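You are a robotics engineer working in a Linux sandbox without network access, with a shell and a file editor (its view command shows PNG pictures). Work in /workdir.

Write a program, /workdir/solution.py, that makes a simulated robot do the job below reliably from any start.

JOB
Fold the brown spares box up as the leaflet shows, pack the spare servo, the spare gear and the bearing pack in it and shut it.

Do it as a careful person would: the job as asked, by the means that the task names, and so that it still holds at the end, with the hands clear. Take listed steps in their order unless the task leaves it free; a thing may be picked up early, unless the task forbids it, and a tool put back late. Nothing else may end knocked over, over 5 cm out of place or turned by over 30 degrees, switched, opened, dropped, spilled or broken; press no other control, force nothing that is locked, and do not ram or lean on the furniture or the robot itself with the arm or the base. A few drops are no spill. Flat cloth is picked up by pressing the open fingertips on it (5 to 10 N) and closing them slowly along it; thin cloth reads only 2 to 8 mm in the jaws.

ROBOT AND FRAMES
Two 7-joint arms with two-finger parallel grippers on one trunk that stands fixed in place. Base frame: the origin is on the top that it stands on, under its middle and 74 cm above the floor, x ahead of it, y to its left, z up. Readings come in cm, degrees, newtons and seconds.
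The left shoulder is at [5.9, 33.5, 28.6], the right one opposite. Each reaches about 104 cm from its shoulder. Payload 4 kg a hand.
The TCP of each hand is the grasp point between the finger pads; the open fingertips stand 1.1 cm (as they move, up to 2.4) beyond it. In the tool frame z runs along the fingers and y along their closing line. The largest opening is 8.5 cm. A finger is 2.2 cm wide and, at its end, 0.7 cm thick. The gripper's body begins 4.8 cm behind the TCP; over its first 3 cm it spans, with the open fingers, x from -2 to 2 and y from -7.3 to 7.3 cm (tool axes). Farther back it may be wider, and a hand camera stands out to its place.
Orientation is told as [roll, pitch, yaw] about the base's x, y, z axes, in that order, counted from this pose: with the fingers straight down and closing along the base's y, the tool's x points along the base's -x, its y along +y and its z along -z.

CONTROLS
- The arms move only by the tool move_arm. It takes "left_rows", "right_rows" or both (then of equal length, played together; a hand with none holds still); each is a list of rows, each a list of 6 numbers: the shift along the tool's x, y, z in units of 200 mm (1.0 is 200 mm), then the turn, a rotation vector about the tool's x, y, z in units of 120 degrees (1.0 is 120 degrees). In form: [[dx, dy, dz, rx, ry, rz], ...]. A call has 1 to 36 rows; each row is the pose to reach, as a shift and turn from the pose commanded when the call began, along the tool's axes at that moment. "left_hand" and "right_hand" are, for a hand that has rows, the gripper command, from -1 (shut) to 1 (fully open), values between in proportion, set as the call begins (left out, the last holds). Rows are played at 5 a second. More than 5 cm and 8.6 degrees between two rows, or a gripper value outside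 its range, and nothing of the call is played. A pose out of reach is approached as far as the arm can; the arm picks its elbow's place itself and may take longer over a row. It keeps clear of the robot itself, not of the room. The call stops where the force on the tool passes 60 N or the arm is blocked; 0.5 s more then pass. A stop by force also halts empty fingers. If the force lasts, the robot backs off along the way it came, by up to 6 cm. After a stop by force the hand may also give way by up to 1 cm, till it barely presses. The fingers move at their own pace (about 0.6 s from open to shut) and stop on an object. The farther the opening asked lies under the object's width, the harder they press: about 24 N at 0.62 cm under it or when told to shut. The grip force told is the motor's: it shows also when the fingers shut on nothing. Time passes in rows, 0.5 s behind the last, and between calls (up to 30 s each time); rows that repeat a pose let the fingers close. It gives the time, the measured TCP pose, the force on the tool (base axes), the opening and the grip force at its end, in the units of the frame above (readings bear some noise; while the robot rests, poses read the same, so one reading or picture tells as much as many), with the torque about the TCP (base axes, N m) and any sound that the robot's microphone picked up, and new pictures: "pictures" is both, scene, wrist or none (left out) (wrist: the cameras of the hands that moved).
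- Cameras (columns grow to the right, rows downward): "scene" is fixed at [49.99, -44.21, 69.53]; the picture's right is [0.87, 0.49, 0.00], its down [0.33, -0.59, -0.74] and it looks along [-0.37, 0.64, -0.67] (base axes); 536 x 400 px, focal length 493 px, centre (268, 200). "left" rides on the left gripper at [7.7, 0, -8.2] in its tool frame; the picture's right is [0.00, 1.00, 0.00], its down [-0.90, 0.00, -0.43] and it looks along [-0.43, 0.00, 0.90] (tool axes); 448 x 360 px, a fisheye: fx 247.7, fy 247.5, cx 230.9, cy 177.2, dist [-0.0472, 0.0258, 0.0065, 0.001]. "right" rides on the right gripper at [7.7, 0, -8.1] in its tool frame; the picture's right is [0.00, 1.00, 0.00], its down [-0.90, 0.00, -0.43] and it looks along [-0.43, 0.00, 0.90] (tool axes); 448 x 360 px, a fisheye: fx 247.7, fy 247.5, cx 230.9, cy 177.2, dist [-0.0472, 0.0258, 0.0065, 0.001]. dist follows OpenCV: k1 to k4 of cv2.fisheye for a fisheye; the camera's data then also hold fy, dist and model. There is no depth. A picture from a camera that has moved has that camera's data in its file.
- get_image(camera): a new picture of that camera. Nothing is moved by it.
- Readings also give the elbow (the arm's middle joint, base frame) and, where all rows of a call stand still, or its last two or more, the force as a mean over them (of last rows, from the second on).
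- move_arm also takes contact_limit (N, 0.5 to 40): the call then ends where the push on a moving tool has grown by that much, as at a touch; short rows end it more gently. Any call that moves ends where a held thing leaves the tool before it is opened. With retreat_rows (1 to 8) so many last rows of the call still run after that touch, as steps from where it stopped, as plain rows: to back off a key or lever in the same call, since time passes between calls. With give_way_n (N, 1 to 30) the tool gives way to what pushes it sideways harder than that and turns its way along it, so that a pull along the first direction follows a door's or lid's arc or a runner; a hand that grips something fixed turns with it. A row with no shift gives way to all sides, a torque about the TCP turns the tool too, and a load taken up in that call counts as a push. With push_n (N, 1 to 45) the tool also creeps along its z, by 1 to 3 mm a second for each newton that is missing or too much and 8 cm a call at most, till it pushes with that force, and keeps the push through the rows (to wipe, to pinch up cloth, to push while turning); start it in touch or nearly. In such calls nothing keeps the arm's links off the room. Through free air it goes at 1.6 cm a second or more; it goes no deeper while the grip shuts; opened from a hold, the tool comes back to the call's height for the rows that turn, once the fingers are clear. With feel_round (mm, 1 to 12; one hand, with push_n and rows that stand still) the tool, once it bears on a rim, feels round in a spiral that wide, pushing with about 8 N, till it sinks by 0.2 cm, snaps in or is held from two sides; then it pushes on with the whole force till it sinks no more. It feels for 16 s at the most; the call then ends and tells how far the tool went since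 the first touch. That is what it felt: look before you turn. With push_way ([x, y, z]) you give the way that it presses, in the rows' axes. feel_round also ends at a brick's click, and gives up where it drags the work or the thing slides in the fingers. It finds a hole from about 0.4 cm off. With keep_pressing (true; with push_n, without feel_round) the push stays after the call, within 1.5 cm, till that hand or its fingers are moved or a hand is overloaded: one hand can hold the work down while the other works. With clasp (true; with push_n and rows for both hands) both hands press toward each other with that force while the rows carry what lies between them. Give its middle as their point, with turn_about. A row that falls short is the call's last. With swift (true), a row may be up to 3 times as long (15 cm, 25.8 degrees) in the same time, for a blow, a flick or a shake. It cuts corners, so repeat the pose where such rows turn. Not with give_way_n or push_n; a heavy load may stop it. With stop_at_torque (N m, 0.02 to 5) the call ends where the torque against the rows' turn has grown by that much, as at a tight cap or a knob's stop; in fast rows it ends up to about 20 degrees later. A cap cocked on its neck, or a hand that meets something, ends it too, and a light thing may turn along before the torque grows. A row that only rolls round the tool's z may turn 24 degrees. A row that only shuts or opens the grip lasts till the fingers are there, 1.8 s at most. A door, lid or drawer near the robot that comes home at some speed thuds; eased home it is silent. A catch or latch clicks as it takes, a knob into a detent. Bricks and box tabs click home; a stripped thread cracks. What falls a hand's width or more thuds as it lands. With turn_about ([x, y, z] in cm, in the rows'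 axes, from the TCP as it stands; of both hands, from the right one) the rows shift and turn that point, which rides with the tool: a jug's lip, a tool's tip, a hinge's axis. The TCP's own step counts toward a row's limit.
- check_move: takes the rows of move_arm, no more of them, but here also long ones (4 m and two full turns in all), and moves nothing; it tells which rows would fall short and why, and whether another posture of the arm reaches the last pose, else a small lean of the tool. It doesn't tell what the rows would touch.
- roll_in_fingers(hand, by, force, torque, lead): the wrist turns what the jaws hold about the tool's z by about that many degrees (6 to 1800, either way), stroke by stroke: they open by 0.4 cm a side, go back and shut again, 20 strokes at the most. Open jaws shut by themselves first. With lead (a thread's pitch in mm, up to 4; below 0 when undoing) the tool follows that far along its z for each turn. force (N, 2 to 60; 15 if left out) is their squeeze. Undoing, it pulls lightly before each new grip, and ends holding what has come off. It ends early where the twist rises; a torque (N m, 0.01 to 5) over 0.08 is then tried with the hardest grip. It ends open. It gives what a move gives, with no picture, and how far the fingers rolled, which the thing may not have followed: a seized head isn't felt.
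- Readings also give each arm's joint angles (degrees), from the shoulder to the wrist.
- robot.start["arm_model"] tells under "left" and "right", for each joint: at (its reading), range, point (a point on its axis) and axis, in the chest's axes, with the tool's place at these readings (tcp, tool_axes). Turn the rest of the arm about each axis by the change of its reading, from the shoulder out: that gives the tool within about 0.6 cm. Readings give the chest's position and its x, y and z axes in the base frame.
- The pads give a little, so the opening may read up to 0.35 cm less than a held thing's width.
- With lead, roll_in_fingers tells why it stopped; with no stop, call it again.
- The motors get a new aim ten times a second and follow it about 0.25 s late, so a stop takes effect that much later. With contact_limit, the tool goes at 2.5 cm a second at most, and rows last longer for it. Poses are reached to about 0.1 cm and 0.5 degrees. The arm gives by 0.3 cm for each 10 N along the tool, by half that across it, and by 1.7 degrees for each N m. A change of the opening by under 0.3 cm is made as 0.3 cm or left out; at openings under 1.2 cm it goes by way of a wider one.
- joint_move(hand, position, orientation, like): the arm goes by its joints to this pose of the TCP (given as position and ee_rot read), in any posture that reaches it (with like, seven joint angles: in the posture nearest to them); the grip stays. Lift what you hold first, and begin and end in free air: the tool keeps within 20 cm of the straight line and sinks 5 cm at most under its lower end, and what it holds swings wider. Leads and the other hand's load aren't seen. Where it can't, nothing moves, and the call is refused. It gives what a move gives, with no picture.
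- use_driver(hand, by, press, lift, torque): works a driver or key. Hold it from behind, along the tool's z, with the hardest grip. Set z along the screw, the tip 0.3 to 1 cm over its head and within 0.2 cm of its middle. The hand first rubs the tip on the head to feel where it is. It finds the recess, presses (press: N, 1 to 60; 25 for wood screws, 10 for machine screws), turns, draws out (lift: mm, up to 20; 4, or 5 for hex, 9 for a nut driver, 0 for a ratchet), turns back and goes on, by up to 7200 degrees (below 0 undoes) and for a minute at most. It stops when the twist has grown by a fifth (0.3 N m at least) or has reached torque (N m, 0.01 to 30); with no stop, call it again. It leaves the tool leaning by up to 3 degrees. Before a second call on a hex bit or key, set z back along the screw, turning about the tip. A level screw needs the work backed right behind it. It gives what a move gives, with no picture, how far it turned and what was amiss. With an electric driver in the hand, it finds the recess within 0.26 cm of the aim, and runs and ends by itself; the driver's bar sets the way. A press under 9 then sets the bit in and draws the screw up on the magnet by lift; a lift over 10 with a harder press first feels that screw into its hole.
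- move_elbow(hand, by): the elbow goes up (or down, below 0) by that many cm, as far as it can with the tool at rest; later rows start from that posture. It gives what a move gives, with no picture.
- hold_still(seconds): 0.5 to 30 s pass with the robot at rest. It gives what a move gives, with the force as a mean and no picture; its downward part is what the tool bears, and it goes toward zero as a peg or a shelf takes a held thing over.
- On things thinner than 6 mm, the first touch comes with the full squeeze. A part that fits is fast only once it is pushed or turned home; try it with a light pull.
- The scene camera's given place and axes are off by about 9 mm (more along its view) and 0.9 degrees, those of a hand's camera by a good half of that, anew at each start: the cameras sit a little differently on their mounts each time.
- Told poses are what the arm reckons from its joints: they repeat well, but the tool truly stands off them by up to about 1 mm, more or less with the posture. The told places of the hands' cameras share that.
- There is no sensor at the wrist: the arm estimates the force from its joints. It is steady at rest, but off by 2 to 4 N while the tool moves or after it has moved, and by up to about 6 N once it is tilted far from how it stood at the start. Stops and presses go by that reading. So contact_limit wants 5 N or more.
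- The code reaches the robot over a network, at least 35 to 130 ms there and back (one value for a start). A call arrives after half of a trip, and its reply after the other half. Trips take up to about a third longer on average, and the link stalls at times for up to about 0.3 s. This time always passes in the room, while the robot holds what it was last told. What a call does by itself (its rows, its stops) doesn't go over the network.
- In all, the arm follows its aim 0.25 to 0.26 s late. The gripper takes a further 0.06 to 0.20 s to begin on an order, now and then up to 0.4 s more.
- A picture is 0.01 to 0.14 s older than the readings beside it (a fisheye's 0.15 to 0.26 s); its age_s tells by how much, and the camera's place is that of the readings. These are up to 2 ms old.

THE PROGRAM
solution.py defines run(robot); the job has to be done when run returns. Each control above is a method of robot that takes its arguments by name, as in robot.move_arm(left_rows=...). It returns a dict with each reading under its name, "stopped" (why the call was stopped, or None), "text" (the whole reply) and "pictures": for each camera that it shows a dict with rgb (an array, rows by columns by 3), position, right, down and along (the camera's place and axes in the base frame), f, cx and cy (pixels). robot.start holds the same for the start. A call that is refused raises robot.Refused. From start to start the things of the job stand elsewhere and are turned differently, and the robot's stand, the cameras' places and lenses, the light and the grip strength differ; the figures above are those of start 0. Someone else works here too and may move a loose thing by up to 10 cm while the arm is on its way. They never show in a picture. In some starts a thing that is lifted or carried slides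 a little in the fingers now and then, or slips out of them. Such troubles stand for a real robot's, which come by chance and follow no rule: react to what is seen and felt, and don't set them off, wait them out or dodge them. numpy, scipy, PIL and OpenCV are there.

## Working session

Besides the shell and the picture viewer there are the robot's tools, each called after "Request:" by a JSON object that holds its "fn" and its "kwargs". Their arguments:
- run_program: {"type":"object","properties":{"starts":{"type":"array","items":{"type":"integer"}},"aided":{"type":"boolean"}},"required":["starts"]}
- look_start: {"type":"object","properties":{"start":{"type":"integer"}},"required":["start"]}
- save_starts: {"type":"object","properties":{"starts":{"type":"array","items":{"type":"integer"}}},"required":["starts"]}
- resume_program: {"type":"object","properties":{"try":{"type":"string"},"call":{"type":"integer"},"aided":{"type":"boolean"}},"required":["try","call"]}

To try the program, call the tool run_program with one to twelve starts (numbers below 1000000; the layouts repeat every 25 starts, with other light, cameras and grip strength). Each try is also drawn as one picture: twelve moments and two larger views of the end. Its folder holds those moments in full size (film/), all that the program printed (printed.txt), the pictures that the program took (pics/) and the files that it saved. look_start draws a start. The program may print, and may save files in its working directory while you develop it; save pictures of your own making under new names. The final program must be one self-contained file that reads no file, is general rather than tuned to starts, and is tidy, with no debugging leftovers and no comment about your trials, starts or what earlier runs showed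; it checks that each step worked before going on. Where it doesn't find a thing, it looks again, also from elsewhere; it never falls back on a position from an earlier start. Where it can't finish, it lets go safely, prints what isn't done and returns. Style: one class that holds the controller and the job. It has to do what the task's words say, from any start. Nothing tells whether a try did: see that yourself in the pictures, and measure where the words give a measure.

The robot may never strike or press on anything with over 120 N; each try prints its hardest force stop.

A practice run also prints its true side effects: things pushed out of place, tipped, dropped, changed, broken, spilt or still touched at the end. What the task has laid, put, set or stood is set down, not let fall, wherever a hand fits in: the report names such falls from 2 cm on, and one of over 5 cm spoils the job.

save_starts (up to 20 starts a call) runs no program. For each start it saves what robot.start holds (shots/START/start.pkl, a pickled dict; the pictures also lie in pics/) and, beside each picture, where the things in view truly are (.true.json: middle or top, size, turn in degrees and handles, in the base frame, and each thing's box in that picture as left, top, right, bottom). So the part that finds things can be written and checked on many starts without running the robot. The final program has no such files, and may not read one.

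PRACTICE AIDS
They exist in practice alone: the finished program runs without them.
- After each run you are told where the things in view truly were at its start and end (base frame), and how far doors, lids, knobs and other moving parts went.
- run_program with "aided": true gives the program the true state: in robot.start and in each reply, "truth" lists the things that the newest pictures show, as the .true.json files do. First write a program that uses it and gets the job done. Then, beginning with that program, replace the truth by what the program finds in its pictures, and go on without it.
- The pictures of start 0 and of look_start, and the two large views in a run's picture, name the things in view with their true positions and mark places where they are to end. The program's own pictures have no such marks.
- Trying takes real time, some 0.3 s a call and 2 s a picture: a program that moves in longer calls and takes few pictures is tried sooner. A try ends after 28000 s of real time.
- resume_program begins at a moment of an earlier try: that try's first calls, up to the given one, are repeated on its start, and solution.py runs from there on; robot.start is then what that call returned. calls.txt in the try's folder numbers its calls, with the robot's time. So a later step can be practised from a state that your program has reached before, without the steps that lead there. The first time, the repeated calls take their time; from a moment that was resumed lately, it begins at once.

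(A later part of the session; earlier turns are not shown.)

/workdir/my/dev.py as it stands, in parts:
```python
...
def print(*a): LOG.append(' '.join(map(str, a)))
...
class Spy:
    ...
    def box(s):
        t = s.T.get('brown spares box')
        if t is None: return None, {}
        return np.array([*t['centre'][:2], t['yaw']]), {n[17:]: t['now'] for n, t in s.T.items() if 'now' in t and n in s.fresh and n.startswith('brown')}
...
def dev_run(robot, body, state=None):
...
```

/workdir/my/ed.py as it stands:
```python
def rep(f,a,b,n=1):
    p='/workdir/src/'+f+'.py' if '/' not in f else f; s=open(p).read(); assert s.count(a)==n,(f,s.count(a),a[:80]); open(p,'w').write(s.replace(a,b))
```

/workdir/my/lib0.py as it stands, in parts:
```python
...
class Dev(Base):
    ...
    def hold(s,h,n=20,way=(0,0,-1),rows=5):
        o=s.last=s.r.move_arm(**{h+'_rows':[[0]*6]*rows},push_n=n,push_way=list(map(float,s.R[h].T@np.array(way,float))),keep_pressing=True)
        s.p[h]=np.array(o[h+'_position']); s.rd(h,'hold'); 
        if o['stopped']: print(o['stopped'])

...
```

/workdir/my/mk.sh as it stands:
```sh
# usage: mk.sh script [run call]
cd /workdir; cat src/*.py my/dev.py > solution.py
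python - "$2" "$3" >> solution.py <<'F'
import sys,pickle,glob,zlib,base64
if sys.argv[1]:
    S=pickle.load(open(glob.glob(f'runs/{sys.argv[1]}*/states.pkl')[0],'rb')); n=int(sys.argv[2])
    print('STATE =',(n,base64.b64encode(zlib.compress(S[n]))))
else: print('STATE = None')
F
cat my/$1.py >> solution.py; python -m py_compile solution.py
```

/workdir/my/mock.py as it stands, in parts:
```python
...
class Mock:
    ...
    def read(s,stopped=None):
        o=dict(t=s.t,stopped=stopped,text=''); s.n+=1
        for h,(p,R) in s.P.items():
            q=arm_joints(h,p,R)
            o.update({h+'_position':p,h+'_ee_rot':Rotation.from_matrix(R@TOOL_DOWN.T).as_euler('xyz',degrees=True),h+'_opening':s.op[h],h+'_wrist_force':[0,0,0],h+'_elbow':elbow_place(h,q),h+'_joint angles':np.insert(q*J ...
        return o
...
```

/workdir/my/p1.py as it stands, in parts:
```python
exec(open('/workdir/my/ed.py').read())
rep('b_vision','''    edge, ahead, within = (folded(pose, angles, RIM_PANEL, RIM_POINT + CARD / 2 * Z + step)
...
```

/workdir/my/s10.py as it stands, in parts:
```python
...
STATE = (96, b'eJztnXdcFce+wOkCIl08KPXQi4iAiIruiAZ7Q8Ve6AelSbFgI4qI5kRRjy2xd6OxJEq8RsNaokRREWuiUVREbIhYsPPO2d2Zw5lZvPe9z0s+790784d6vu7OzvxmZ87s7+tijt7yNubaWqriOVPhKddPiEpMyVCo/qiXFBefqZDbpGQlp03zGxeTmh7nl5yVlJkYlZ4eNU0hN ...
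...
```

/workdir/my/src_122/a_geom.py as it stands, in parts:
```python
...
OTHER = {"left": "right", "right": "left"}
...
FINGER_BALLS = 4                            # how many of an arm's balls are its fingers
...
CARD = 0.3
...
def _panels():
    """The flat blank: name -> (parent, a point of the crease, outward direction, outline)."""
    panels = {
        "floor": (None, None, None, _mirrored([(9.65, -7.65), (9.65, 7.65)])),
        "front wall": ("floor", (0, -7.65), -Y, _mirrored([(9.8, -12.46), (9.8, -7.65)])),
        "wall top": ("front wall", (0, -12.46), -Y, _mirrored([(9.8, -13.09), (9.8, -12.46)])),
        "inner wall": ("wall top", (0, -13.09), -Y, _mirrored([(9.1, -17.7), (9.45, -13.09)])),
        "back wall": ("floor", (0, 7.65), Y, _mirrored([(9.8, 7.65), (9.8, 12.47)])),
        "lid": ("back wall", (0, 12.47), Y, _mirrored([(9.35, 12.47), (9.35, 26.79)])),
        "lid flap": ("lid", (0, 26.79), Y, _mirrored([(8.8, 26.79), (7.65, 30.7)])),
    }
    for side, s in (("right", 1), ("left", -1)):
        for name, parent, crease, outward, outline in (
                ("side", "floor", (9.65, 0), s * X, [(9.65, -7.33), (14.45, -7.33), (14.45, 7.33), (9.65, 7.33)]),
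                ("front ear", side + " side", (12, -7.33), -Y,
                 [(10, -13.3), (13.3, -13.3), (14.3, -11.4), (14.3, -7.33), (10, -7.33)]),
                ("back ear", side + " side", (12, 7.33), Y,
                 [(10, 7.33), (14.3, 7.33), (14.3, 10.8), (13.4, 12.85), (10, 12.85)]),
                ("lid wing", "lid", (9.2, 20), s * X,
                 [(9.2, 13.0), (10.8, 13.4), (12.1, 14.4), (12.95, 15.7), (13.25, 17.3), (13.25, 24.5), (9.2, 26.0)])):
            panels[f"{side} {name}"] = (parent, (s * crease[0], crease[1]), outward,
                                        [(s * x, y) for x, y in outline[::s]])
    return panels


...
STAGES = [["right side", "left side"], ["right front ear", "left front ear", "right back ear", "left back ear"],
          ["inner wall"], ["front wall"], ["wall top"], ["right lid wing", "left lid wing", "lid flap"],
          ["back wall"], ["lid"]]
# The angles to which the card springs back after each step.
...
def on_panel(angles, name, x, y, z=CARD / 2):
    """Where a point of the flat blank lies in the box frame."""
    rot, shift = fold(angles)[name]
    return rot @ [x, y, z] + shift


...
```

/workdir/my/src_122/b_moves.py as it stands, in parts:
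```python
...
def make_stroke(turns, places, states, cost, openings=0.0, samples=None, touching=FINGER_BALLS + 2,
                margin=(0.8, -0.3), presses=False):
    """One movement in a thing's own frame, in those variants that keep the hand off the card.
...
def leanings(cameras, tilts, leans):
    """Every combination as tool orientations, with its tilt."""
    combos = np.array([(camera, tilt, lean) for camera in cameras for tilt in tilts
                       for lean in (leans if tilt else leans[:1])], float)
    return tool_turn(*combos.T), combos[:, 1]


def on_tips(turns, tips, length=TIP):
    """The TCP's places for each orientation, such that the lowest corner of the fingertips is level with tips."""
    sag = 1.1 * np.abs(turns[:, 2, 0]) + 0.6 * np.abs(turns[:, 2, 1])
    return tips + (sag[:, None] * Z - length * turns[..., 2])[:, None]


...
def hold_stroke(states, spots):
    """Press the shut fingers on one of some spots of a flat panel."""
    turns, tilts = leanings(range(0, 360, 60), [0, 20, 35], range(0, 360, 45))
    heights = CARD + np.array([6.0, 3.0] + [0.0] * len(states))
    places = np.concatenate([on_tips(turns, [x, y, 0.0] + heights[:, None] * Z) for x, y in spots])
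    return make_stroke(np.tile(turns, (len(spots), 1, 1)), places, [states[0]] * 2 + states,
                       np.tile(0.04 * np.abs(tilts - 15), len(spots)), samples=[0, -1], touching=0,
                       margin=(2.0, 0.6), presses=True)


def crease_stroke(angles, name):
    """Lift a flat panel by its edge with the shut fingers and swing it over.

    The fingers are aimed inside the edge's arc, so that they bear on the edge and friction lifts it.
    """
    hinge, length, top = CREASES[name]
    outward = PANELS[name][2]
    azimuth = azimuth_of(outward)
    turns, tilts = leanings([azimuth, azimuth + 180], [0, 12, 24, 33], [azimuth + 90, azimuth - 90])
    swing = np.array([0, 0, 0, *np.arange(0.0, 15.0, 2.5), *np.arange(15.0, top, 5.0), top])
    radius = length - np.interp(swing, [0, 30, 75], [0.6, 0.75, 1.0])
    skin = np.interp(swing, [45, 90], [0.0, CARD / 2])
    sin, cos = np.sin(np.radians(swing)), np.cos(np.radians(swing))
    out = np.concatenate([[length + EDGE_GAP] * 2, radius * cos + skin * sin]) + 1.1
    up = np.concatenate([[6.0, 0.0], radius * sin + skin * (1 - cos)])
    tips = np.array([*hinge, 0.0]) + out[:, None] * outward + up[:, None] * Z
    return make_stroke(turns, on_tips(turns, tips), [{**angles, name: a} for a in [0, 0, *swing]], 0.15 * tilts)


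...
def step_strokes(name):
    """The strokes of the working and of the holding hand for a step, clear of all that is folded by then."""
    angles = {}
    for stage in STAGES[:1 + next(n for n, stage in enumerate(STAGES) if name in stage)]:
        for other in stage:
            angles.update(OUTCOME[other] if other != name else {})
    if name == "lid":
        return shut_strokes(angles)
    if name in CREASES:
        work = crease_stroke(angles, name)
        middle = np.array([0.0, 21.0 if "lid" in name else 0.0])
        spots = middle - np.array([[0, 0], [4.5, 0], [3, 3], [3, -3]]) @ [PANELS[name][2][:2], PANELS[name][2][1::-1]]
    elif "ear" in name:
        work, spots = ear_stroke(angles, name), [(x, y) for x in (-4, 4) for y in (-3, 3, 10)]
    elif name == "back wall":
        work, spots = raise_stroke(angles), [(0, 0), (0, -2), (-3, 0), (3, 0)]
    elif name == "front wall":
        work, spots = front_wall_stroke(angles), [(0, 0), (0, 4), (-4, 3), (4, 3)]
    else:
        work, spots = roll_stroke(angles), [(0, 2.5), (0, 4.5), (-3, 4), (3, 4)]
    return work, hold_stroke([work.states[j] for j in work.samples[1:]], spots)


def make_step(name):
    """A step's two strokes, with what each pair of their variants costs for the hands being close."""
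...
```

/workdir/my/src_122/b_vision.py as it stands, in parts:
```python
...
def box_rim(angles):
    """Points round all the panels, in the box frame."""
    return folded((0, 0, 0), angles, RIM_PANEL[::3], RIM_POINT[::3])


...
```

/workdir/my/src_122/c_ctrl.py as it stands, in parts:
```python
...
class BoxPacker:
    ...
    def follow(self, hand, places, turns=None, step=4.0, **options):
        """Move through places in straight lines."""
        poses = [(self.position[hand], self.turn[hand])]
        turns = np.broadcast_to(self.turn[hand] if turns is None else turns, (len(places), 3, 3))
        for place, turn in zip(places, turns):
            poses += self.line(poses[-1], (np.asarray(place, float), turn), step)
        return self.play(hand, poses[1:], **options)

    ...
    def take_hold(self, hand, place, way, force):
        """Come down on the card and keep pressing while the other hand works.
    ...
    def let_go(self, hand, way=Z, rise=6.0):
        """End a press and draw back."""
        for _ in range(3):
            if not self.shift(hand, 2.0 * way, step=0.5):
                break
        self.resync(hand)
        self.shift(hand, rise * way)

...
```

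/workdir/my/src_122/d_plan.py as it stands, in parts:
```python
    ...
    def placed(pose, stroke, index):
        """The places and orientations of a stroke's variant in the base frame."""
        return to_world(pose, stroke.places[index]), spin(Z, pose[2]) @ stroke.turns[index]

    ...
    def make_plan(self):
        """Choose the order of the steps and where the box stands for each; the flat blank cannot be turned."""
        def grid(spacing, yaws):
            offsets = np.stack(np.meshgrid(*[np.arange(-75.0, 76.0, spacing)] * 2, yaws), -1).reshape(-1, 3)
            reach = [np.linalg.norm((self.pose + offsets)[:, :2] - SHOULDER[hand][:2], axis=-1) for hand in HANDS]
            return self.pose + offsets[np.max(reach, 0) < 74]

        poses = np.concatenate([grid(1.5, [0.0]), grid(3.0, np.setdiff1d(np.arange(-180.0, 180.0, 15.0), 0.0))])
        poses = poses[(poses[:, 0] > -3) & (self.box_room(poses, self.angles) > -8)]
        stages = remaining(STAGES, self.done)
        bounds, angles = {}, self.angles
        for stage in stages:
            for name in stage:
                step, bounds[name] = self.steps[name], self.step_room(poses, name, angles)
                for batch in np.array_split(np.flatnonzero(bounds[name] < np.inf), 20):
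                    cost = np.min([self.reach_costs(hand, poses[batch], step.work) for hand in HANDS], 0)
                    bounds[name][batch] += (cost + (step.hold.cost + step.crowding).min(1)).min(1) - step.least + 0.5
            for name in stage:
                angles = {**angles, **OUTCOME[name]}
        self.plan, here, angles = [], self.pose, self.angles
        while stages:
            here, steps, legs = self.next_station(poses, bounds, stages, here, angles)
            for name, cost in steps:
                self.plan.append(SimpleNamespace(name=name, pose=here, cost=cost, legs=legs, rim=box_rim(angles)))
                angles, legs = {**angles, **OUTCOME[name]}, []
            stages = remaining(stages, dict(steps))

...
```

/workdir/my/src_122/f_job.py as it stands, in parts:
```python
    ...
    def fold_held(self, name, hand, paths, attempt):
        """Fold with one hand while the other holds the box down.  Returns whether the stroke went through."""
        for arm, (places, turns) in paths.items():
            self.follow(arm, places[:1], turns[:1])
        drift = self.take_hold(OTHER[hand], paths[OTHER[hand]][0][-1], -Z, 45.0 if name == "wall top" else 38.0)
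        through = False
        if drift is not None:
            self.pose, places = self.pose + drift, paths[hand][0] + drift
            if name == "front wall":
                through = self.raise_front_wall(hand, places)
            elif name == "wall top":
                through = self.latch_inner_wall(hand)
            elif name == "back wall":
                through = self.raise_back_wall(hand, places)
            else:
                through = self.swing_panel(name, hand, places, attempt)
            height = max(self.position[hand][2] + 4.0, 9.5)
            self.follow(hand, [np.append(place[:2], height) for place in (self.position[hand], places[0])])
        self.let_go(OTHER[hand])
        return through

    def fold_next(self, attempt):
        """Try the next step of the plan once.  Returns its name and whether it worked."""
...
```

```bash
cd /workdir; sed -n 30,330p src/c_ctrl.py
```

```text
    # ---------------------------------------------------------------------------- moving a hand
    def measured(self, hand):
        turn = Rotation.from_euler("xyz", self.reading[hand + "_ee_rot"], degrees=True).as_matrix()
        return np.array(self.reading[hand + "_position"], float), turn @ TOOL_DOWN

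    def resync(self, hand):
        self.position[hand], self.turn[hand] = self.measured(hand)

    def opening(self, hand):
        return float(self.reading[hand + "_opening"])

    def force(self, hand):
        return np.array(self.reading[hand + "_wrist_force"], float)

    def wait(self, seconds):
        self.reading = self.robot.hold_still(seconds=seconds)

    def play(self, hand, poses, opening=None, **options):
        """Run the hand through poses.  Returns why it stopped early, or None."""
        poses = list(poses)
        poses[:1] = self.line((self.position[hand], self.turn[hand]), poses[0], 4.8)
        if opening is not None:
            options[hand + "_hand"] = float(np.clip(opening / 4.25 - 1.0, -1.0, 1.0))
        while poses:
            batch, start, turn = poses[:36], self.position[hand], self.turn[hand]
            places, turns = (np.array(part) for part in zip(*batch))
            twists = Rotation.from_matrix(turn.T @ turns).as_rotvec(degrees=True)
            rows = np.hstack([(places - start) @ turn / 20.0, twists / 120.0])
            self.reading = self.robot.move_arm(**{hand + "_rows": rows.tolist()}, **options)
            stopped = self.reading["stopped"]
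            self.clicked |= "click" in self.reading["text"]
            short = "out of reach" in self.reading["text"] and len(self.line(self.measured(hand), batch[-1], 0.5)) > 1
            if stopped or short:
                self.resync(hand)
                return stopped or "out of reach"
            self.position[hand], self.turn[hand] = batch[-1]
            poses = poses[36:]
        return None

    @staticmethod
    def line(start, end, step=4.0):
        """Poses along a straight line between two poses, without the first."""
        twist = Rotation.from_matrix(start[1].T @ end[1]).as_rotvec()
        count = int(max(1, np.ceil(np.linalg.norm(end[0] - start[0]) / step),
                        np.ceil(np.degrees(np.linalg.norm(twist)) / 7.5)))
        return [(start[0] + (end[0] - start[0]) * t, start[1] @ Rotation.from_rotvec(twist * t).as_matrix())
                for t in np.arange(1, count + 1) / count]

    def follow(self, hand, places, turns=None, step=4.0, **options):
        """Move through places in straight lines."""
        poses = [(self.position[hand], self.turn[hand])]
        turns = np.broadcast_to(self.turn[hand] if turns is None else turns, (len(places), 3, 3))
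        for place, turn in zip(places, turns):
            poses += self.line(poses[-1], (np.asarray(place, float), turn), step)
        return self.play(hand, poses[1:], **options)

    def shift(self, hand, by, **options):
        return self.follow(hand, [self.position[hand] + by], **options)

    def grip(self, hand, opening):
        self.play(hand, [(self.position[hand], self.turn[hand])] * 4, opening=opening)

    def touch(self, hand, by, limit=5.0, step=0.15):
        """Move until something is felt.  Returns whether it was."""
        return bool(self.shift(hand, np.asarray(by, float), step=step, contact_limit=limit))

    def push(self, hand, force, way, shifts, **options):
        """Push one way with a force while going through shifts, one for each row.  Returns why it stopped, or None."""
        poses = [(self.position[hand] + shift, self.turn[hand]) for shift in shifts]
        stopped = self.play(hand, poses, push_n=force, push_way=(self.turn[hand].T @ way).tolist(), **options)
        self.resync(hand)
        return stopped

    def take_hold(self, hand, place, way, force):
        """Come down on the card and keep pressing while the other hand works.

        Returns how far the box has slid with the arm's give, or None if the hand has no hold.
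        """
        if self.follow(hand, [place - 0.8 * way]) or not self.touch(hand, 1.8 * way):
            return None
        touched = self.position[hand]
        for share in (1.0, 0.6):
            if not self.push(hand, share * force, way, np.zeros((8, 3)), keep_pressing=True):
                return (self.position[hand] - touched) * [1, 1, 0]
        return None

    def let_go(self, hand, way=Z, rise=6.0):
        """End a press and draw back."""
        for _ in range(3):
            if not self.shift(hand, 2.0 * way, step=0.5):
                break
        self.resync(hand)
        self.shift(hand, rise * way)

    # ------------------------------------------------------------------------------- clearances
    def room_distance(self, points):
        cells = np.clip((points - GROUND[0, 0] + 0.5).astype(int), 0, np.array(self.room.shape) - 1)
        return self.room[cells[..., 0], cells[..., 1], cells[..., 2]]

    def room_gap(self, balls):
        """How far an arm's balls keep from what is fixed; the fingers may touch the table."""
        centres, radii = balls
        gap = self.room_distance(centres)
        gap[..., FINGER_BALLS:] = np.minimum(gap, centres[..., 2] + 1.0)[..., FINGER_BALLS:]
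        return (gap - radii).min(-1)

    def loose_gap(self, balls, besides=None):
        """How far balls keep from the box and the items."""
        centres, radii = balls
        gap = card_distance(to_local(self.pose, centres), self.angles)
        for x, y, _ in (pose for name, pose in self.items.items() if name != besides):
            beside = np.maximum(np.linalg.norm(centres[..., :2] - [x, y], axis=-1) - 0.9 * ITEM_RADIUS, 0.0)
            gap = np.minimum(gap, np.hypot(beside, np.maximum(centres[..., 2] - 2.4, 0.0)))
        return (gap - radii).min(-1)

    def standing_balls(self, hand):
        return arm_balls(hand, *self.measured(hand), self.opening(hand), np.array(self.reading[hand + "_elbow"]))

    def arm_gap(self, hand, position, turn, opening):
        """How far an arm would keep from the other one as that stands."""
        return arms_gap(arm_balls(hand, position, turn, opening), self.standing_balls(OTHER[hand]))

    def free_gap(self, hand, position, turn, opening):
        """How far an arm in free air, with the item that it holds, keeps from everything."""
        centres, radii = arm_balls(hand, position, turn, opening)
        load = self.loads[hand]
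        if load:
            rim = heading(np.arange(0.0, 360.0, 45.0)) * (ITEM_RADIUS - 1.0) + 1.2 * Z
            centres = np.concatenate([centres, position[..., None, :] + rim @ np.swapaxes(turn, -1, -2)], -2)
            radii = np.append(radii, [1.4] * len(rim))
        balls = (centres, radii)
        return np.min([self.room_gap(balls), self.loose_gap(balls, load), (centres[..., 2] - radii).min(-1) - 0.5,
                       arms_gap(balls, self.standing_balls(OTHER[hand]))], 0)

    def route(self, hand, start, goal, opening):
        """Joint sets from start to goal that keep clear of everything, or None."""
        def clear_part(a, b):
            """The joint sets on the way from a to b, up to the first that comes too close."""
            joints = joint_line(a, b)
            places, turns = arm_pose(hand, joints)
            near = np.linalg.norm(places[:, None] - ends, axis=-1) + np.abs(joints[:, None] - [start, goal]).max(-1) / 8
            wanted = np.minimum(3.0, (end_gaps - 0.4 + 0.15 * near).min(-1))
            wrist = dot(places - WRIST * turns[..., 2] - SHOULDER[hand], heading(joints[:, 0]))
            clear = (self.free_gap(hand, places, turns, opening) >= wanted) & (wrist > np.minimum(near.min(-1), 12.0))
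            return joints[:len(joints) if clear.all() else np.argmin(clear)]

        def joined(a, b):
            part = clear_part(a, b)
            return len(part) and np.allclose(part[-1], b)

        def nearest(tree, joints):
            return tree[np.argmin(np.abs([way[-1] for way in tree] - joints) @ JOINT_LEVER)]

        ends, end_turns = arm_pose(hand, np.array([start, goal]))
        end_gaps = self.free_gap(hand, ends, end_turns, opening)
        trees, stops = ([[start]], [[goal]]), [start, goal]
        for attempt in range(2500):
            if attempt == 0 and joined(start, goal):
                break
            side = attempt % 2
            if attempt < 8 or self.random.random() < 0.4:
                offset = self.random.normal(0, min(attempt // 8, 8), 3) + (5.0 + 6.0 * (attempt // 2 % 4)) * Z
                target = arm_joints(hand, ends[side] + offset, end_turns[side])
            else:
                low, high = np.sort([start, goal], 0) + np.outer([-1, 1], [30, 60, 60, 30, 40, 30])
                target = self.random.uniform(low, high)
            way = nearest(trees[side], target)
            part = clear_part(way[-1], np.clip(target, JOINT_LOW + 3, JOINT_HIGH - 3))
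            if len(part) > 2:
                trees[side].append([*way, part[-2]])
                halves = [nearest(tree, part[-2]) for tree in trees]
                if joined(halves[0][-1], halves[1][-1]):
                    stops = halves[0] + halves[1][::-1]
                    break
        else:
            return None
        joints = [start]
        while len(stops) > 1:
            stops = stops[next((n for n in range(len(stops) - 1, 1, -1) if joined(stops[0], stops[n])), 1):]
            joints += list(joint_line(joints[-1], stops[0])[1:])
        return np.array(joints)

    @staticmethod
    def posture(hand, position, turn):
        """The seven joint angles that planning expects at a pose."""
        return np.insert(arm_joints(hand, position, turn) * JOINT_SIGN[hand], 2, 0.0)

    def posture_error(self, hand):
        """How far the joint that differs most stands from where planning expects it."""
        return np.abs(self.posture(hand, *self.measured(hand)) - self.reading[hand + "_joint angles"]).max()

    def take_posture(self, hand, position, turn):
        """Go by the joints to a pose, into the posture that planning expects.  Returns whether the arm could."""
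        orientation = Rotation.from_matrix(turn @ TOOL_DOWN.T).as_euler("xyz", degrees=True)
        try:
            self.reading = self.robot.joint_move(
                hand=hand, position=position.tolist(), orientation=orientation.tolist(),
                like=self.posture(hand, position, turn).tolist())
        except self.robot.Refused:
            return False
        self.resync(hand)
        return True

    def raise_elbow(self, hand):
        """Bring an elbow that has drifted aside back upright; a nearly straight wrist needs that done exactly."""
        joints = arm_joints(hand, *self.measured(hand))
        if np.linalg.norm(elbow_place(hand, joints) - self.reading[hand + "_elbow"]) > 3.0:
            exactly = joints[4] < STRAIGHT_WRIST and self.posture_error(hand) < 60.0
            if not (exactly and self.take_posture(hand, *self.measured(hand))):
                self.reading = self.robot.move_elbow(hand=hand, by=15.0)
                self.resync(hand)

    def perch(self, hand, twist=0.0):
        """A pose high over the table, as seen from the shoulder in line with the hand."""
        offset = (self.position[hand] - SHOULDER[hand]) * [1, 1, 0]
        place = SHOULDER[hand] * [1, 1, 0] + np.clip(np.linalg.norm(offset), 32.0, 40.0) * unit(offset) + 44.0 * Z
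        return place, tool_turn(azimuth_of(offset) + twist)

    def trace(self, hand, joints, opening):
        """Run the hand along a route.  Returns why it stopped early, or None.

        The elbow drifts aside where the forearm rolls with the wrist nearly straight, so such stretches go in pieces.
        """
        roll = np.cumsum(np.abs(np.gradient(joints[:, 3])) * (joints[:, 4] < STRAIGHT_WRIST))
        for piece in np.split(joints, np.flatnonzero(np.diff(roll // 25.0)) + 1):
            self.raise_elbow(hand)
            poses = [(self.position[hand], self.turn[hand])]
            dense = list(zip(*arm_pose(hand, piece)))
            for here, ahead in zip(dense, dense[1:] + [None]):
                if ahead is None or len(self.line(poses[-1], ahead, 4.5)) > 1:
                    poses += self.line(poses[-1], here, 4.5)
            stopped = self.play(hand, poses[1:], opening=opening)
            if stopped:
                return stopped
        return None

    def travel(self, hand, position, turn, opening=None):
        """Go through free air to a pose."""
        width = self.opening(hand) if opening is None else max(opening, self.opening(hand))
        goal = arm_joints(hand, position, turn)
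        for _ in range(3):
            if self.posture_error(hand) > 110.0:
                self.shift(hand, max(25.0 - self.position[hand][2], 0.0) * Z)
                self.take_posture(hand, *self.perch(hand))
            joints = self.route(hand, arm_joints(hand, self.position[hand], self.turn[hand]), goal, width)
            if joints is None:
                raise Unfinished(f"the {hand} arm finds no clear way")
            stopped = self.trace(hand, joints, opening)
            if stopped and stopped != "out of reach" and "other arm" not in stopped:
                break
            for arm in (hand, OTHER[hand]):
                self.raise_elbow(arm)
            if not stopped:
                self.resync(hand)
                self.follow(hand, [position], turn)
                return
        raise Unfinished(f"the {hand} arm was stopped on its way ({stopped})")

    def stand_off(self, hand, wanted=None):
        """Take an arm up, away from the box and from the balls that the other arm wants to fill."""
        side = np.sign(SHOULDER[hand][1])
        azimuths, reaches = (grid.ravel() for grid in np.meshgrid(side * np.arange(-40.0, 121.0, 20.0), [32.0, 42.0]))
        places = SHOULDER[hand] * [1, 1, 0] + reaches[:, None] * heading(azimuths) + 30 * Z
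        turns = tool_turn(azimuths)
        away = np.linalg.norm(places[:, :2] - self.pose[:2], axis=-1)
        cost = 5.0 * shortfall(self.free_gap(hand, places, turns, 8.5), 4.0, 1.0)
        cost += 0.08 * np.abs(azimuths) - np.minimum(away, 50.0)
        if wanted is not None:
            gaps = arms_gap(arm_balls(hand, places[:, None], turns[:, None], 8.5), wanted)
            cost += 5.0 * np.maximum(8.0 - gaps.min(-1), 0.0)
        self.travel(hand, places[np.argmin(cost)], turns[np.argmin(cost)])

    def park(self, hand, wanted=None):
        """Get an arm out of the way; where the other one hems it in, that goes first."""
        try:
            self.stand_off(hand, wanted)
        except Unfinished:
            self.stand_off(OTHER[hand])
            self.stand_off(hand, wanted)

    def make_room(self, hand, places, turns, gap=5.0):
        """Park the other arm if it stands within a gap of these poses."""
        wanted = arm_balls(hand, places, turns, 8.5)
        if arms_gap(wanted, self.standing_balls(OTHER[hand])).min() < gap:
            self.park(OTHER[hand], wanted)

    def go(self, hand, position, turn, opening=None):
        """Travel to a pose, and get the other arm out of the way if need be."""
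        self.make_room(hand, position[None], turn[None], 2.5)
        try:
            self.travel(hand, position, turn, opening)
        except Unfinished:
            self.make_room(hand, position[None], turn[None], np.inf)
            self.travel(hand, position, turn, opening)
```

```bash
cd /workdir; grep -n "PANELS\|parent" src/*.py | grep -v "^src/a_geom.py:[6-9][0-9]"; sed -n 215,402p src/b_vision.py; cat my/mock.py
```

```text
src/a_geom.py:172:    for name, (parent, crease, outward, _) in PANELS.items():
src/a_geom.py:173:        if parent is None:
src/a_geom.py:176:        rot, shift = placed[parent]
src/a_geom.py:195:        outline = np.array(PANELS[name][3])
src/b_moves.py:62:    outward = PANELS[name][2]
src/b_moves.py:81:    side, end = (1 if name.startswith("right") else -1), PANELS[name][2]
src/b_moves.py:226:        spots = middle - np.array([[0, 0], [4.5, 0], [3, 3], [3, -3]]) @ [PANELS[name][2][:2], PANELS[name][2][1::-1]]
src/b_vision.py:186:    for name, (_, _, _, outline) in PANELS.items():
src/b_vision.py:207:    for n, (_, crease, outward, outline) in list(enumerate(PANELS.values()))[1:]:
src/b_vision.py:251:    for n, (_, _, _, outline) in enumerate(PANELS.values()):
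src/b_vision.py:327:    found = np.bincount(np.concatenate([edges[0] for edges, _ in matches]), minlength=len(PANELS))
src/b_vision.py:328:    missing = np.bincount(np.concatenate([panels for _, panels in matches]), minlength=len(PANELS))
src/b_vision.py:329:    return SimpleNamespace(pose=pose, angles=angles, found=dict(zip(PANELS, found)), missing=dict(zip(PANELS, missing)),
src/b_vision.py:356:        within = (hit > np.min(PANELS[name][3], 0)) & (hit < np.max(PANELS[name][3], 0))
src/b_vision.py:363:    marked = np.array([angles.get(name, 0.0) > 30 for name in PANELS] + [True])[RIM_CREASE]
src/d_plan.py:83:        moving = [crease for crease in PANELS if len({state.get(crease) for state in work.states}) > 1]
src/e_see.py:136:        _, crease, outward, _ = PANELS[name]
src/f_job.py:256:        outward = spin(Z, self.pose[2]) @ PANELS[name][2]

def folded(pose, angles, panels, points):
    """Points of the flat blank, each on the panel of that number, in the base frame."""
    rotations, shifts = (np.array(part) for part in zip(*fold(angles).values()))
    return to_world(pose, np.einsum("nij,...nj->...ni", rotations[panels], points) + shifts[panels])


def box_rim(angles):
    """Points round all the panels, in the box frame."""
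    return folded((0, 0, 0), angles, RIM_PANEL[::3], RIM_POINT[::3])


def search_box(views, table, angles, near=None):
    """The box's likeliest poses, anywhere on the table or within some way of a pose."""
    within, beyond = (folded((0, 0, 0), angles, RIM_PANEL, RIM_POINT + step * RIM_OUTWARD)[::2] for step in (-0.7, 1.5))
    beyond = beyond[(beyond[:, 2] < 1.0) & (cdist(beyond[:, :2], within[:, :2]).min(1) > 2.0)]
    beyond = beyond[(np.abs(beyond[:, 0]) > 10.0) | (np.abs(beyond[:, 1]) > 8.0)]
    evidence = [(view.colours["card"] & over_table(view, table)) - 1.5 * view.colours["table"] for view in views]
    allowed, yaws = inside(table, GROUND) > 2, np.arange(-180.0, 180.0, 4.0)
    if near is not None:
        allowed &= np.linalg.norm(GROUND[..., :2] - near[:2], axis=-1) < 16
        yaws = near[2] + np.arange(-45.0, 46.0, 3.0)
    weights = [1.0] * len(within) + [-1.0] * len(beyond)
    return search(views, evidence, np.concatenate([within, beyond]), weights, allowed, yaws)


def silhouette(view, pose, angles):
    """The box's edges that this view shows against the background: panels, flat points, pixels, normals."""
    faces = np.array([0.0, CARD])[:, None, None] * Z
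    edge, within, ahead = (project(view, folded(pose, angles, RIM_PANEL, RIM_POINT + step + faces))
                           for step in (0.0, -0.3 * RIM_OUTWARD, 0.1 * np.cross(Z, RIM_OUTWARD)))
    normals = unit((ahead - edge)[0, :, ::-1] * [1, -1])
    normals *= np.sign(((edge - within)[0] * normals).sum(-1))[:, None]
    upper = ((edge[1] - edge[0]) * normals).sum(-1) > 0
    pixels = np.where(upper[:, None], edge[1], edge[0])
    mask = np.zeros(view.size[::-1], np.uint8)
    for n, (_, _, _, outline) in enumerate(PANELS.values()):
        corners = np.array([[x, y, CARD / 2] for x, y in outline])
        loop = np.linspace(corners, np.roll(corners, -1, 0), 6, axis=1).reshape(-1, 3)
        loop = project(view, folded(pose, angles, np.full(len(loop), n), loop))
        cv2.fillPoly(mask, [np.round(np.clip(loop, -2e3, 2e3) * 8).astype(np.int32)], 1, shift=3)
    covered = sample(mask, pixels + np.array([2.0, 3.5, 5.0])[:, None, None] * normals).max(0) > 0.5
    keep = ~covered & (pixels > 4).all(-1) & (pixels < view.size - 5).all(-1)
    return RIM_PANEL[keep], (RIM_POINT + upper[:, None] * CARD * Z)[keep], pixels[keep], normals[keep]


def match_edges(view, pose, angles, reach):
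    """Look along each silhouette normal, within reach cm, for the step from card to table.

    Returns the edges for which one was found, with the pixels found, and how many edges are
    at odds with the picture: they have the table on both sides or nowhere near.
    """
    panels, points, pixels, normals = silhouette(view, pose, angles)
    scale = view.focal[0] / np.linalg.norm(folded(pose, angles, panels, points) - view.position, axis=-1)
    span = np.maximum(reach * scale, 2.0)
    steps = np.arange(-np.ceil(span.max(initial=2.0)) - 4, np.ceil(span.max(initial=2.0)) + 4.1, 0.5)
    line = pixels[:, None] + steps[:, None] * normals[:, None]
    redness = sample(view.redness, line)
    card, table = (sample(view.colours[name], line) for name in ("card", "table"))
    slope = np.roll(redness, 2, 1) - np.roll(redness, -2, 1)
    valid = (np.roll(card, 6, 1) > 0.5) & (np.roll(table, -6, 1) > 0.5) & (np.abs(steps) <= span[:, None])
    valid &= (slope >= np.roll(slope, 1, 1)) & (slope >= np.roll(slope, -1, 1)) & (slope > 6)
    at = np.argmin(np.where(valid, np.abs(steps), 1e3), axis=1)
    found, rows = valid.any(1), np.arange(len(at))
    before, peak, after = (slope[rows, (at + k) % len(steps)] for k in (-1, 0, 1))
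    offset = steps[at] + 0.25 * (before - after) / np.minimum(before - 2 * peak + after, -1e-6)
    middle = len(steps) // 2
    missing = ~found & (table[:, middle - 8:middle - 3].min(1) > 0.5)
    return (panels[found], points[found], (pixels + offset[:, None] * normals)[found], normals[found]), panels[missing]


def aim_mount(view, pose):
    """A first guess at a far camera's mount: the turn that brings the flat blank's outline onto its picture."""
    view.mount = np.zeros(6)
    _, _, pixels, normals = silhouette(view, pose, {})
    turns = np.stack(np.meshgrid(*[np.arange(-3.0, 3.05, 0.1)] * 2), -1).reshape(-1, 2)
    pixels = pixels + (np.radians(turns[:, ::-1]) * [1, -1] * view.focal)[:, None]
    table = view.colours["table"]
    score = sum((sample(table, pixels + step * normals) - sample(table, pixels - step * normals)).sum(-1)
                for step in (1.5, 3.0))
    view.mount[3:5] = turns[np.argmax(score - 2.0 * dot(turns, turns))]


def fit_box(views, pose, angles, free, reaches=(1.5, 0.8, 0.4, 0.3), tune=False):
    """Fit the box's pose and its free creases (name -> how far each may be off) to the views' edges.

    With tune, the errors of the cameras' mounts are fitted too, and left in the views.
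    """
    mounts = {view.camera: view.mount for view in views} if tune else {}
    cameras = list(mounts)
    start = np.concatenate([pose, [angles.get(name, 0.0) for name in free], np.zeros(6 * len(cameras))])
    leeway = np.concatenate([[5.0, 5.0, 15.0], list(free.values()), *(MOUNT_ERROR[camera] for camera in cameras)])

    def unpack(values):
        for view in views if tune else ():
            view.mount = values[3 + len(free):].reshape(-1, 6)[cameras.index(view.camera)]
        return values[:3], {**angles, **dict(zip(free, values[3:]))}

    def errors(values):
        state = unpack(values)
        edges = [((project(view, folded(*state, panels, points)) - pixels) * normals).sum(-1)
                 for view, ((panels, points, pixels, normals), _) in zip(views, matches)]
        return np.concatenate([*edges, 2.0 * (values - start) / leeway])

    values = np.concatenate([start[:3 + len(free)], *mounts.values()])
    for reach in reaches:
        matches = [match_edges(view, *unpack(values), reach) for view in views]
        result = least_squares(errors, values, loss="soft_l1", f_scale=max(0.7, 3.0 * reach), x_scale=leeway,
                               max_nfev=8)
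        values = result.x
    pose, angles = unpack(values)
    doubt = 2.0 * np.sqrt(np.diag(np.linalg.inv(result.jac.T @ result.jac)))
    found = np.bincount(np.concatenate([edges[0] for edges, _ in matches]), minlength=len(PANELS))
    missing = np.bincount(np.concatenate([panels for _, panels in matches]), minlength=len(PANELS))
    return SimpleNamespace(pose=pose, angles=angles, found=dict(zip(PANELS, found)), missing=dict(zip(PANELS, missing)),
                           doubt=dict(zip(["x", "y", "yaw", *free], doubt)), error=np.median(np.abs(result.fun)))


def merit(fit):
    return sum(fit.found.values()) - 2 * sum(fit.missing.values())


def is_sound(fit):
    """Whether a fit rests on enough edges, with few against it."""
    found, missing = sum(fit.found.values()), sum(fit.missing.values())
    return found > 60 and missing < 0.15 * found and max(fit.doubt["x"], fit.doubt["y"]) < 0.3


def locate_box(views, table, angles, near=None):
    """Search for the box, and fit the likeliest of its poses."""
    fits = (fit_box(views, pose, angles, {}, reaches=(1.5, 0.8)) for pose in search_box(views, table, angles, near)[:3])
    return fit_box(views, max(fits, key=merit).pose, angles, {})


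def in_sight(view, pose, angles, points):
    """Whether no panel stands between the camera and each point."""
    eye, local = to_local(pose, view.position), to_local(pose, points)
    clear = np.ones(len(points), bool)
    for name, (rot, shift) in fold(angles).items():
        a, b = ((place - shift) @ rot - CARD / 2 * Z for place in (local, eye))
        hit = (a + (b - a) * (a[:, 2] / (a[:, 2] - b[2]))[:, None])[:, :2]
        within = (hit > np.min(PANELS[name][3], 0)) & (hit < np.max(PANELS[name][3], 0))
        clear &= ~(within.all(1) & (a[:, 2] * np.sign(b[2]) < -0.1))
    return clear


def likeness(views, pose, angles):
    """How well a state of the box fits: its cut edges and folds show as lines, and its panels not as table."""
    marked = np.array([angles.get(name, 0.0) > 30 for name in PANELS] + [True])[RIM_CREASE]
    edge, ahead, within, above = (folded(pose, angles, RIM_PANEL, RIM_POINT + CARD / 2 * Z + step)
                                  for step in (0.0, 0.1 * np.cross(Z, RIM_OUTWARD), -0.6 * RIM_OUTWARD, Z))
    score = 0.0
    for view in views:
        pixels = project(view, edge)
        normals = unit((project(view, ahead) - pixels)[:, ::-1] * [1, -1])
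        span = 0.5 + CARD * view.focal[0] / np.linalg.norm(edge - view.position, axis=-1)
        line = pixels + np.linspace(-1, 1, 9)[:, None, None] * span[:, None] * normals
        seen = marked & (sample(~view.hidden, line).min(0) > 0.9) & in_sight(view, pose, angles, edge)
        contrast = np.minimum(np.ptp(sample(view.shade, line), axis=0) / 0.2, 1.0)
        # The edge of a panel that is seen edge-on shares its line with the crease.
        facing = np.where(RIM_CREASE < 0, np.abs(dot(above - edge, unit(edge - view.position))), 1.0)
        bare = sample(view.colours["table"], project(view, within))
        score += 2.0 * (seen * np.minimum(contrast - 0.6, 1.5 * facing) - bare).sum()
    return score


def read_creases(views, pose, guess, names):
    """Turn the named creases one by one to where they fit best; unseen ones stay as guessed."""
    angles = dict(guess)
    for name in names + names[:-1]:
        trials = np.arange(-44.0 if "ear" in name else -6.0, 125.0, 2.0)
        scores = np.array([likeness(views, pose, {**angles, name: a}) for a in trials])
        scores -= 0.25 * np.minimum(np.abs(trials - guess.get(name, 0.0)), 30.0)
        angles[name] = float(trials[np.argmax(np.convolve(scores - scores.min(), [1, 2, 3, 2, 1], "same"))])
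    return angles


def read_box(views, guesses, names, near, table=None):
    """The box's likeliest state, from guesses at its creases; with the table given, its pose is searched for."""
    fits = []
    for guess in guesses:
        pose = near if table is None else locate_box(views, table, guess, near).pose
        for _ in range(4):
            fit = fit_box(views, pose, guess, {})
            if np.abs(fit.pose - pose) @ [1.0, 1.0, 0.2] < 0.6:
                break
            pose = fit.pose
        if names:
import pickle,time,sys,glob,traceback
exec(compile(''.join(open(f).read() for f in sorted(glob.glob('src/*.py'))),'solution.py','exec'))
np.set_printoptions(suppress=True,linewidth=200,precision=0)
ITEM_OK=1; W=pickle.load(open('my/world.pkl','rb'))
class Mock:
    class Refused(Exception): pass
    def __init__(s,n):
        s.start=pickle.load(open(f'shots/{n}/start.pkl','rb')); s.P={}; s.op={h:8.5 for h in HANDS}; s.t=0; s.n=0; s.width=0.29; s.minroom=99
        for h in HANDS:
            d=(np.array(s.start[h+'_position'])-SHOULDER[h])*[1,1,0]; p=SHOULDER[h]*[1,1,0]+np.clip(np.linalg.norm(d),32,40)*unit(d)+44*Z
            s.P[h]=(p,tool_turn(azimuth_of(d)))
        s.start=s.read()
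    def read(s,stopped=None):
        o=dict(t=s.t,stopped=stopped,text=''); s.n+=1
        for h,(p,R) in s.P.items():
            q=arm_joints(h,p,R)
            o.update({h+'_position':p,h+'_ee_rot':Rotation.from_matrix(R@TOOL_DOWN.T).as_euler('xyz',degrees=True),h+'_opening':s.op[h],h+'_wrist_force':[0,0,0],h+'_elbow':elbow_place(h,q),h+'_joint angles':np.insert(q*JOINT_SIGN[h],2,0)})
        return o
    def hold_still(s,seconds): s.t+=seconds; return s.read()
    def move_arm(s,**k):
        h='left' if 'left_rows' in k else 'right'; rows=np.array(k[h+'_rows']); p,R=s.P[h]; assert 1<=len(rows)<=36
        d=np.diff(np.vstack([np.zeros(6),rows]),axis=0); assert np.linalg.norm(d[:,:3],axis=1).max()*20<=5.0
        rot=Rotation.from_rotvec(np.vstack([np.zeros(3),rows[:,3:]*120]),degrees=True); assert np.degrees((rot[:-1].inv()*rot[1:]).magnitude().max())<8.6
        if h+'_hand' in k: s.op[h]=max((k[h+'_hand']+1)*4.25,s.width)
        st=None
        if k.get('contact_limit',99)<6: rows=rows[:max(1,len(rows)*8//18)]; st='as was asked'
        P=p+20*rows[:,:3]@R.T; RR=R@rot[1:len(rows)+1].as_matrix(); q=arm_joints(h,P,RR); B=arm_balls(h,P,RR,s.op[h])
        o=OTHER[h]; g=ball_gap(B,arm_balls(o,*s.P[o],s.op[o])).min(); j=joint_room(q).min(); r=s.b.room_gap(B).min()
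        if j<-1.5 or g<0.5 or r<0.3: print('   WARN',s.where,h,'joint',round(j),np.minimum(q-JOINT_LOW,JOINT_HIGH-q).min(0).argmin(),'gap',round(g,1),'room',round(r,1),[f.name for f in traceback.extract_stack()[-6:-1]])
        s.P[h]=(P[-1],RR[-1]); s.t+=0.2*len(rows)+0.6; return s.read(st)
class B(BoxPacker):
    def survey(s):
        w=s.w; s.table=w['table']; s.room=room_distances(w['leaflet'],w['walls']); s.pose=w['pose']; s.items={k:v.copy() for k,v in w['items'].items() if np.isfinite(v).all()}; s.items['spare gear'][2]=0
    def shoot(s,c=CAMERAS): s.robot.t+=0.5; return [0]
    def views_of(s,x): return x
    def calibrate(s,v): s.robot.ncal=len(v)
    def see_item(s,*a,**k): return True
    def look(s,step=None,likely=True,shots=None): s.angles={**s.angles,**OUTCOME.get(step,{})}; return True
    def fold_next(s,a): s.robot.where=s.plan[0].name; return super().fold_next(a)
    def park(s,*a): s.parks+=1; super().park(*a)
    def tow(s,g): s.tows+=1; s.robot.where='tow'; super().tow(g)
    def route(s,hand,start,goal,opening):
        load=s.loads[hand]
        t=time.time(); r=super().route(hand,start,goal,opening)
        if r is not None and time.time()-t>2: print('   slow route',round(time.time()-t),len(r))
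        if r is None:
            o=''
            for q in (start,goal):
                p,R=arm_pose(hand,q); Bl=arm_balls(hand,p,R,opening)
                o+=f' | p{p} q{q} room {s.room_gap(Bl):.1f} loose {s.loose_gap(Bl,load):.1f} other {ball_gap(Bl,s.standing_balls(OTHER[hand])):.1f}'
            print('   NOROUTE',s.robot.where,hand,load,o,'other at',s.position[OTHER[hand]],[f.name for f in traceback.extract_stack()[-6:-1]],f'{time.time()-t:.0f}s')
            pickle.dump((hand,start,goal,opening,load,s.pose,s.angles,s.items,s.reading,s.w),open(f'my/route_{n}_{s.robot.n}.pkl','wb'))
        return r
    def choose_grasp(s,name,*a):
        c=super().choose_grasp(name,*a); s.c=c
        if c: s.robot.width=s.grasps[name].widths[c[1]]
        return c
    def carry(s,name,*a):
        s.robot.where=name; p=s.items[name]; r=super().carry(name,*a); s.robot.width=0.29
        if r: s.items[name]=s.c[2]
        s.log+=f' {name.split()[1]}{p[:2]}->'+(f'{s.c[0][0]}{s.c[2][:2]}' if r else 'NONE'); return r
for n in map(int,sys.argv[1:]):
    m=Mock(n); b=B(m); m.b=b; m.where=''; m.ncal=0; b.w=W[n]; b.parks=b.tows=0; b.log=''; t0=time.time()
    try: b.do_job(); r='ok'
    except Unfinished as e: r=f'FAIL {m.where}: {e} {[f.name for f in traceback.extract_tb(e.__traceback__)[2:]]}'
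    print(n,r,f't={m.t:.0f} calls={m.n} cpu={time.time()-t0:.0f} parks={b.parks} tows={b.tows} cal={m.ncal}',b.log,flush=True)
```

```bash
cd /workdir; python - <<'E'
exec(open('/workdir/my/ed.py').read())
rep('a_geom','''    """The flat blank: name -> (parent, a point of the crease, outward direction, outline)."""
    panels = {
        "floor": (None, None, None, ''','''    """The flat blank: name -> (parent, a point of the crease, outward direction, outline).

    The floor's angle is that by which the whole box is tipped back over the floor's rear edge.
    """
    panels = {
        "floor": (None, (0, 7.65), -Y, ''')
rep('a_geom','''        if parent is None:
            placed[name] = (np.eye(3), np.zeros(3))
            continue
        rot, shift = placed[parent]
''','''        rot, shift = placed.get(parent, (np.eye(3), np.zeros(3)))
''')
rep('a_geom','''["wall top"], ["right lid wing", "left lid wing", "lid flap"],
          ["back wall"], ["lid"]]''','''["wall top"], ["lid flap"], ["back wall"],
          ["right lid wing", "left lid wing"], ["lid"]]''')
rep('b_moves','''    """Press the shut fingers on one of some spots of a flat panel."""
    turns, tilts = leanings(range(0, 360, 60), [0, 20, 35], range(0, 360, 45))
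    heights = CARD + np.array([6.0, 3.0] + [0.0] * len(states))
    places = np.concatenate([on_tips(turns, [x, y, 0.0] + heights[:, None] * Z) for x, y in spots])
    return make_stroke(np.tile(turns, (len(spots), 1, 1)), places, [states[0]] * 2 + states,
                       np.tile(0.04 * np.abs(tilts - 15), len(spots)), samples=[0, -1], touching=0,
                       margin=(2.0, 0.6), presses=True)
''','''    """Press the shut fingers on one of some spots of a flat panel.

    Where the states have the box tipped, the fingers first lay the raised lid flat, along its arc.
    """
    turns, tilts = leanings(range(0, 360, 60), [0, 20, 35], range(0, 360, 45))
    rise = states[0].get("floor", 0.0)
    if rise:
        slopes = np.linspace(rise + 21.0, 15.0, 7)
        lead = [{**states[0], "floor": max(rise - slope, 0.0)} for slope in slopes]
        ways = [[on_panel({"back wall": slope}, "lid", x, y, CARD) for slope in slopes] for x, y in spots]
    else:
        lead, ways = [states[0]] * 2, [[(x, y, CARD + z) for z in (6.0, 3.0)] for x, y in spots]
    places = [on_tips(turns, np.array(way + [(x, y, CARD)] * len(states))) for way, (x, y) in zip(ways, spots)]
    return make_stroke(np.tile(turns, (len(spots), 1, 1)), np.concatenate(places), lead + states,
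                       np.tile(0.04 * np.abs(tilts - 15), len(spots)), samples=[0, -1],
                       touching=FINGER_BALLS if rise else 0, margin=(2.0, 0.6), presses=True)
''')
rep('b_moves','''    return make_stroke(turns, on_tips(turns, tips), [{**angles, name: a} for a in [0, 0, *swing]], 0.15 * tilts)
''','''    states = [{**angles, name: a} for a in [0, 0, *swing]]
    if "wing" in name:                          # the hand waits aside till the other one has laid the lid flat
        tips[0] += 1.5 * outward + 4.0 * Z
        states[1:] = [{**state, "floor": angles["back wall"]} for state in states[1:]]
    return make_stroke(turns, on_tips(turns, tips), states, 0.15 * tilts)
''')
rep('b_moves','work.samples[1:]], spots)','work.samples[2:]], spots)')
rep('d_plan','''                self.plan.append(SimpleNamespace(name=name, pose=here, cost=cost, legs=legs, rim=box_rim(angles)))
''','''                rim = box_rim({**angles, "back wall": 0.0} if "wing" in name else angles)
                self.plan.append(SimpleNamespace(name=name, pose=here, cost=cost, legs=legs, rim=rim))
''')
rep('f_job','''        drift = self.take_hold(OTHER[hand], paths[OTHER[hand]][0][-1], -Z, 45.0 if name == "wall top" else 38.0)
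''','''        holder, spots = OTHER[hand], paths[OTHER[hand]][0]
        way_down = spots[spots[:, 2] > spots[-1, 2] + 2.0]
        self.follow(holder, way_down, step=1.0)
        drift = self.take_hold(holder, spots[-1], -Z, 45.0 if name == "wall top" else 38.0)
''')
rep('f_job','''            height = max(self.position[hand][2] + 4.0, 9.5)
''','''            height = max(self.position[hand][2] + 4.0, places[0, 2], 9.5)
''')
rep('f_job','''        self.let_go(OTHER[hand])
        return through
''','''        self.let_go(holder, rise=0.5)
        self.follow(holder, [*way_down[::-1], way_down[0] + 2.0 * Z], step=1.0)
        return through
''')
E
cat > my/t_steps.py <<'E'
import glob
exec(''.join(open(f).read() for f in sorted(glob.glob('/workdir/src/*.py'))))
for n in ['right lid wing','lid flap','back wall','lid']:
    s=make_step(n); print(n,len(s.work.cost),s.work.cost.round(1),len(s.hold.cost),np.sort(s.hold.cost)[::20].round(1),s.least, np.isfinite(s.crowding).mean())
E
python my/t_steps.py; grep "==" runs/116_start870020/log.txt; grep -c . runs/116_start870020/calls.txt; ls runs | grep "^116"
```

```text
right lid wing 14 [0.  1.8 1.8 3.6 3.6 5.  5.  0.  1.8 1.8 3.6 3.6 5.  5. ] 134 [0.2 0.2 0.7 0.8 1.9 3.3 5.4] 2.3397164579025143 0.09701492537313433
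lid flap 14 [0.  1.8 1.8 3.6 3.6 5.  5.  0.  1.8 1.8 3.6 3.6 5.  5. ] 358 [0.2 0.2 0.2 0.2 0.2 0.2 0.2 0.2 0.2 0.6 0.8 0.8 0.8 0.8 0.8 2.1 3.  3.5] 0.8 0.18475658419792498
back wall 10 [0.  1.2 1.2 2.4 2.4 0.  1.2 1.2 2.4 2.4] 22 [0.9 4.4] 1.9241628238372595 0.6
lid 7 [1.6 2.2 0.7 6.6 6.6 5.4 2.2] 8 [0.] 2.1750774327885245 0.35714285714285715
== 126 left side t=228
== 167 right side t=311
== 248 left back ear t=480
== 278 right back ear t=535
== 306 left front ear t=588
== 333 right front ear t=638
== 395 inner wall t=734
== 432 front wall t=785
== 463 wall top t=832
== 520 lid flap t=931
== 569 left lid wing t=1002
== 616 right lid wing t=1094
== 673 right lid wing t=1196
== 734 right lid wing t=1282
== 766 back wall t=1342
== 793 pack spare servo
== 833 pack spare gear
== 855 pack bearing pack
== 876 lid t=1531
915
116_start280014
116_start39023
116_start4406
116_start52302
116_start555516
116_start601139
116_start66110
116_start731001
116_start77741
116_start870020
116_start918205
```

```bash
cd /workdir; ls runs | grep "^115"; for d in runs/115_*; do echo $d $(grep "==" $d/log.txt | grep -A1 "wall top" | tail -1); done; cat > my/z7.py <<'E'
def body(s):
    s.make_plan()
    while s.plan:
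        name, ok = s.fold_next(0)
        if ok: s.done.append(s.plan.pop(0).name)
        s.robot.get_image(camera='scene'); t = s.robot.T['brown spares box']; print('after', name, ok, t['centre'], t['tilt'], s.robot.box()[1])
        if 'wing' in name: break
def run(robot): dev_run(robot, body, STATE)
E
```

```text
115_start404
115_start407
115_start408
115_start409
115_start411
115_start412
115_start413
115_start415
115_start417
115_start419
115_start421
115_start423
runs/115_start404 == 510 right lid wing t=857
runs/115_start407 == 492 right lid wing t=854
runs/115_start408 == 396 right lid wing t=698
runs/115_start409 == 389 right lid wing t=693
runs/115_start411 == 570 lid flap t=944
runs/115_start412 == 442 right lid wing t=754
runs/115_start413 == 499 right lid wing t=837
runs/115_start415 == 477 right lid wing t=846
runs/115_start417 == 492 left lid wing t=839
runs/115_start419 == 474 right lid wing t=857
runs/115_start421 == 510 right lid wing t=826
runs/115_start423 == 546 left lid wing t=953
```

```bash
cd /workdir; sh my/mk.sh z7 115_start408 396
```

```text
(no output)
```

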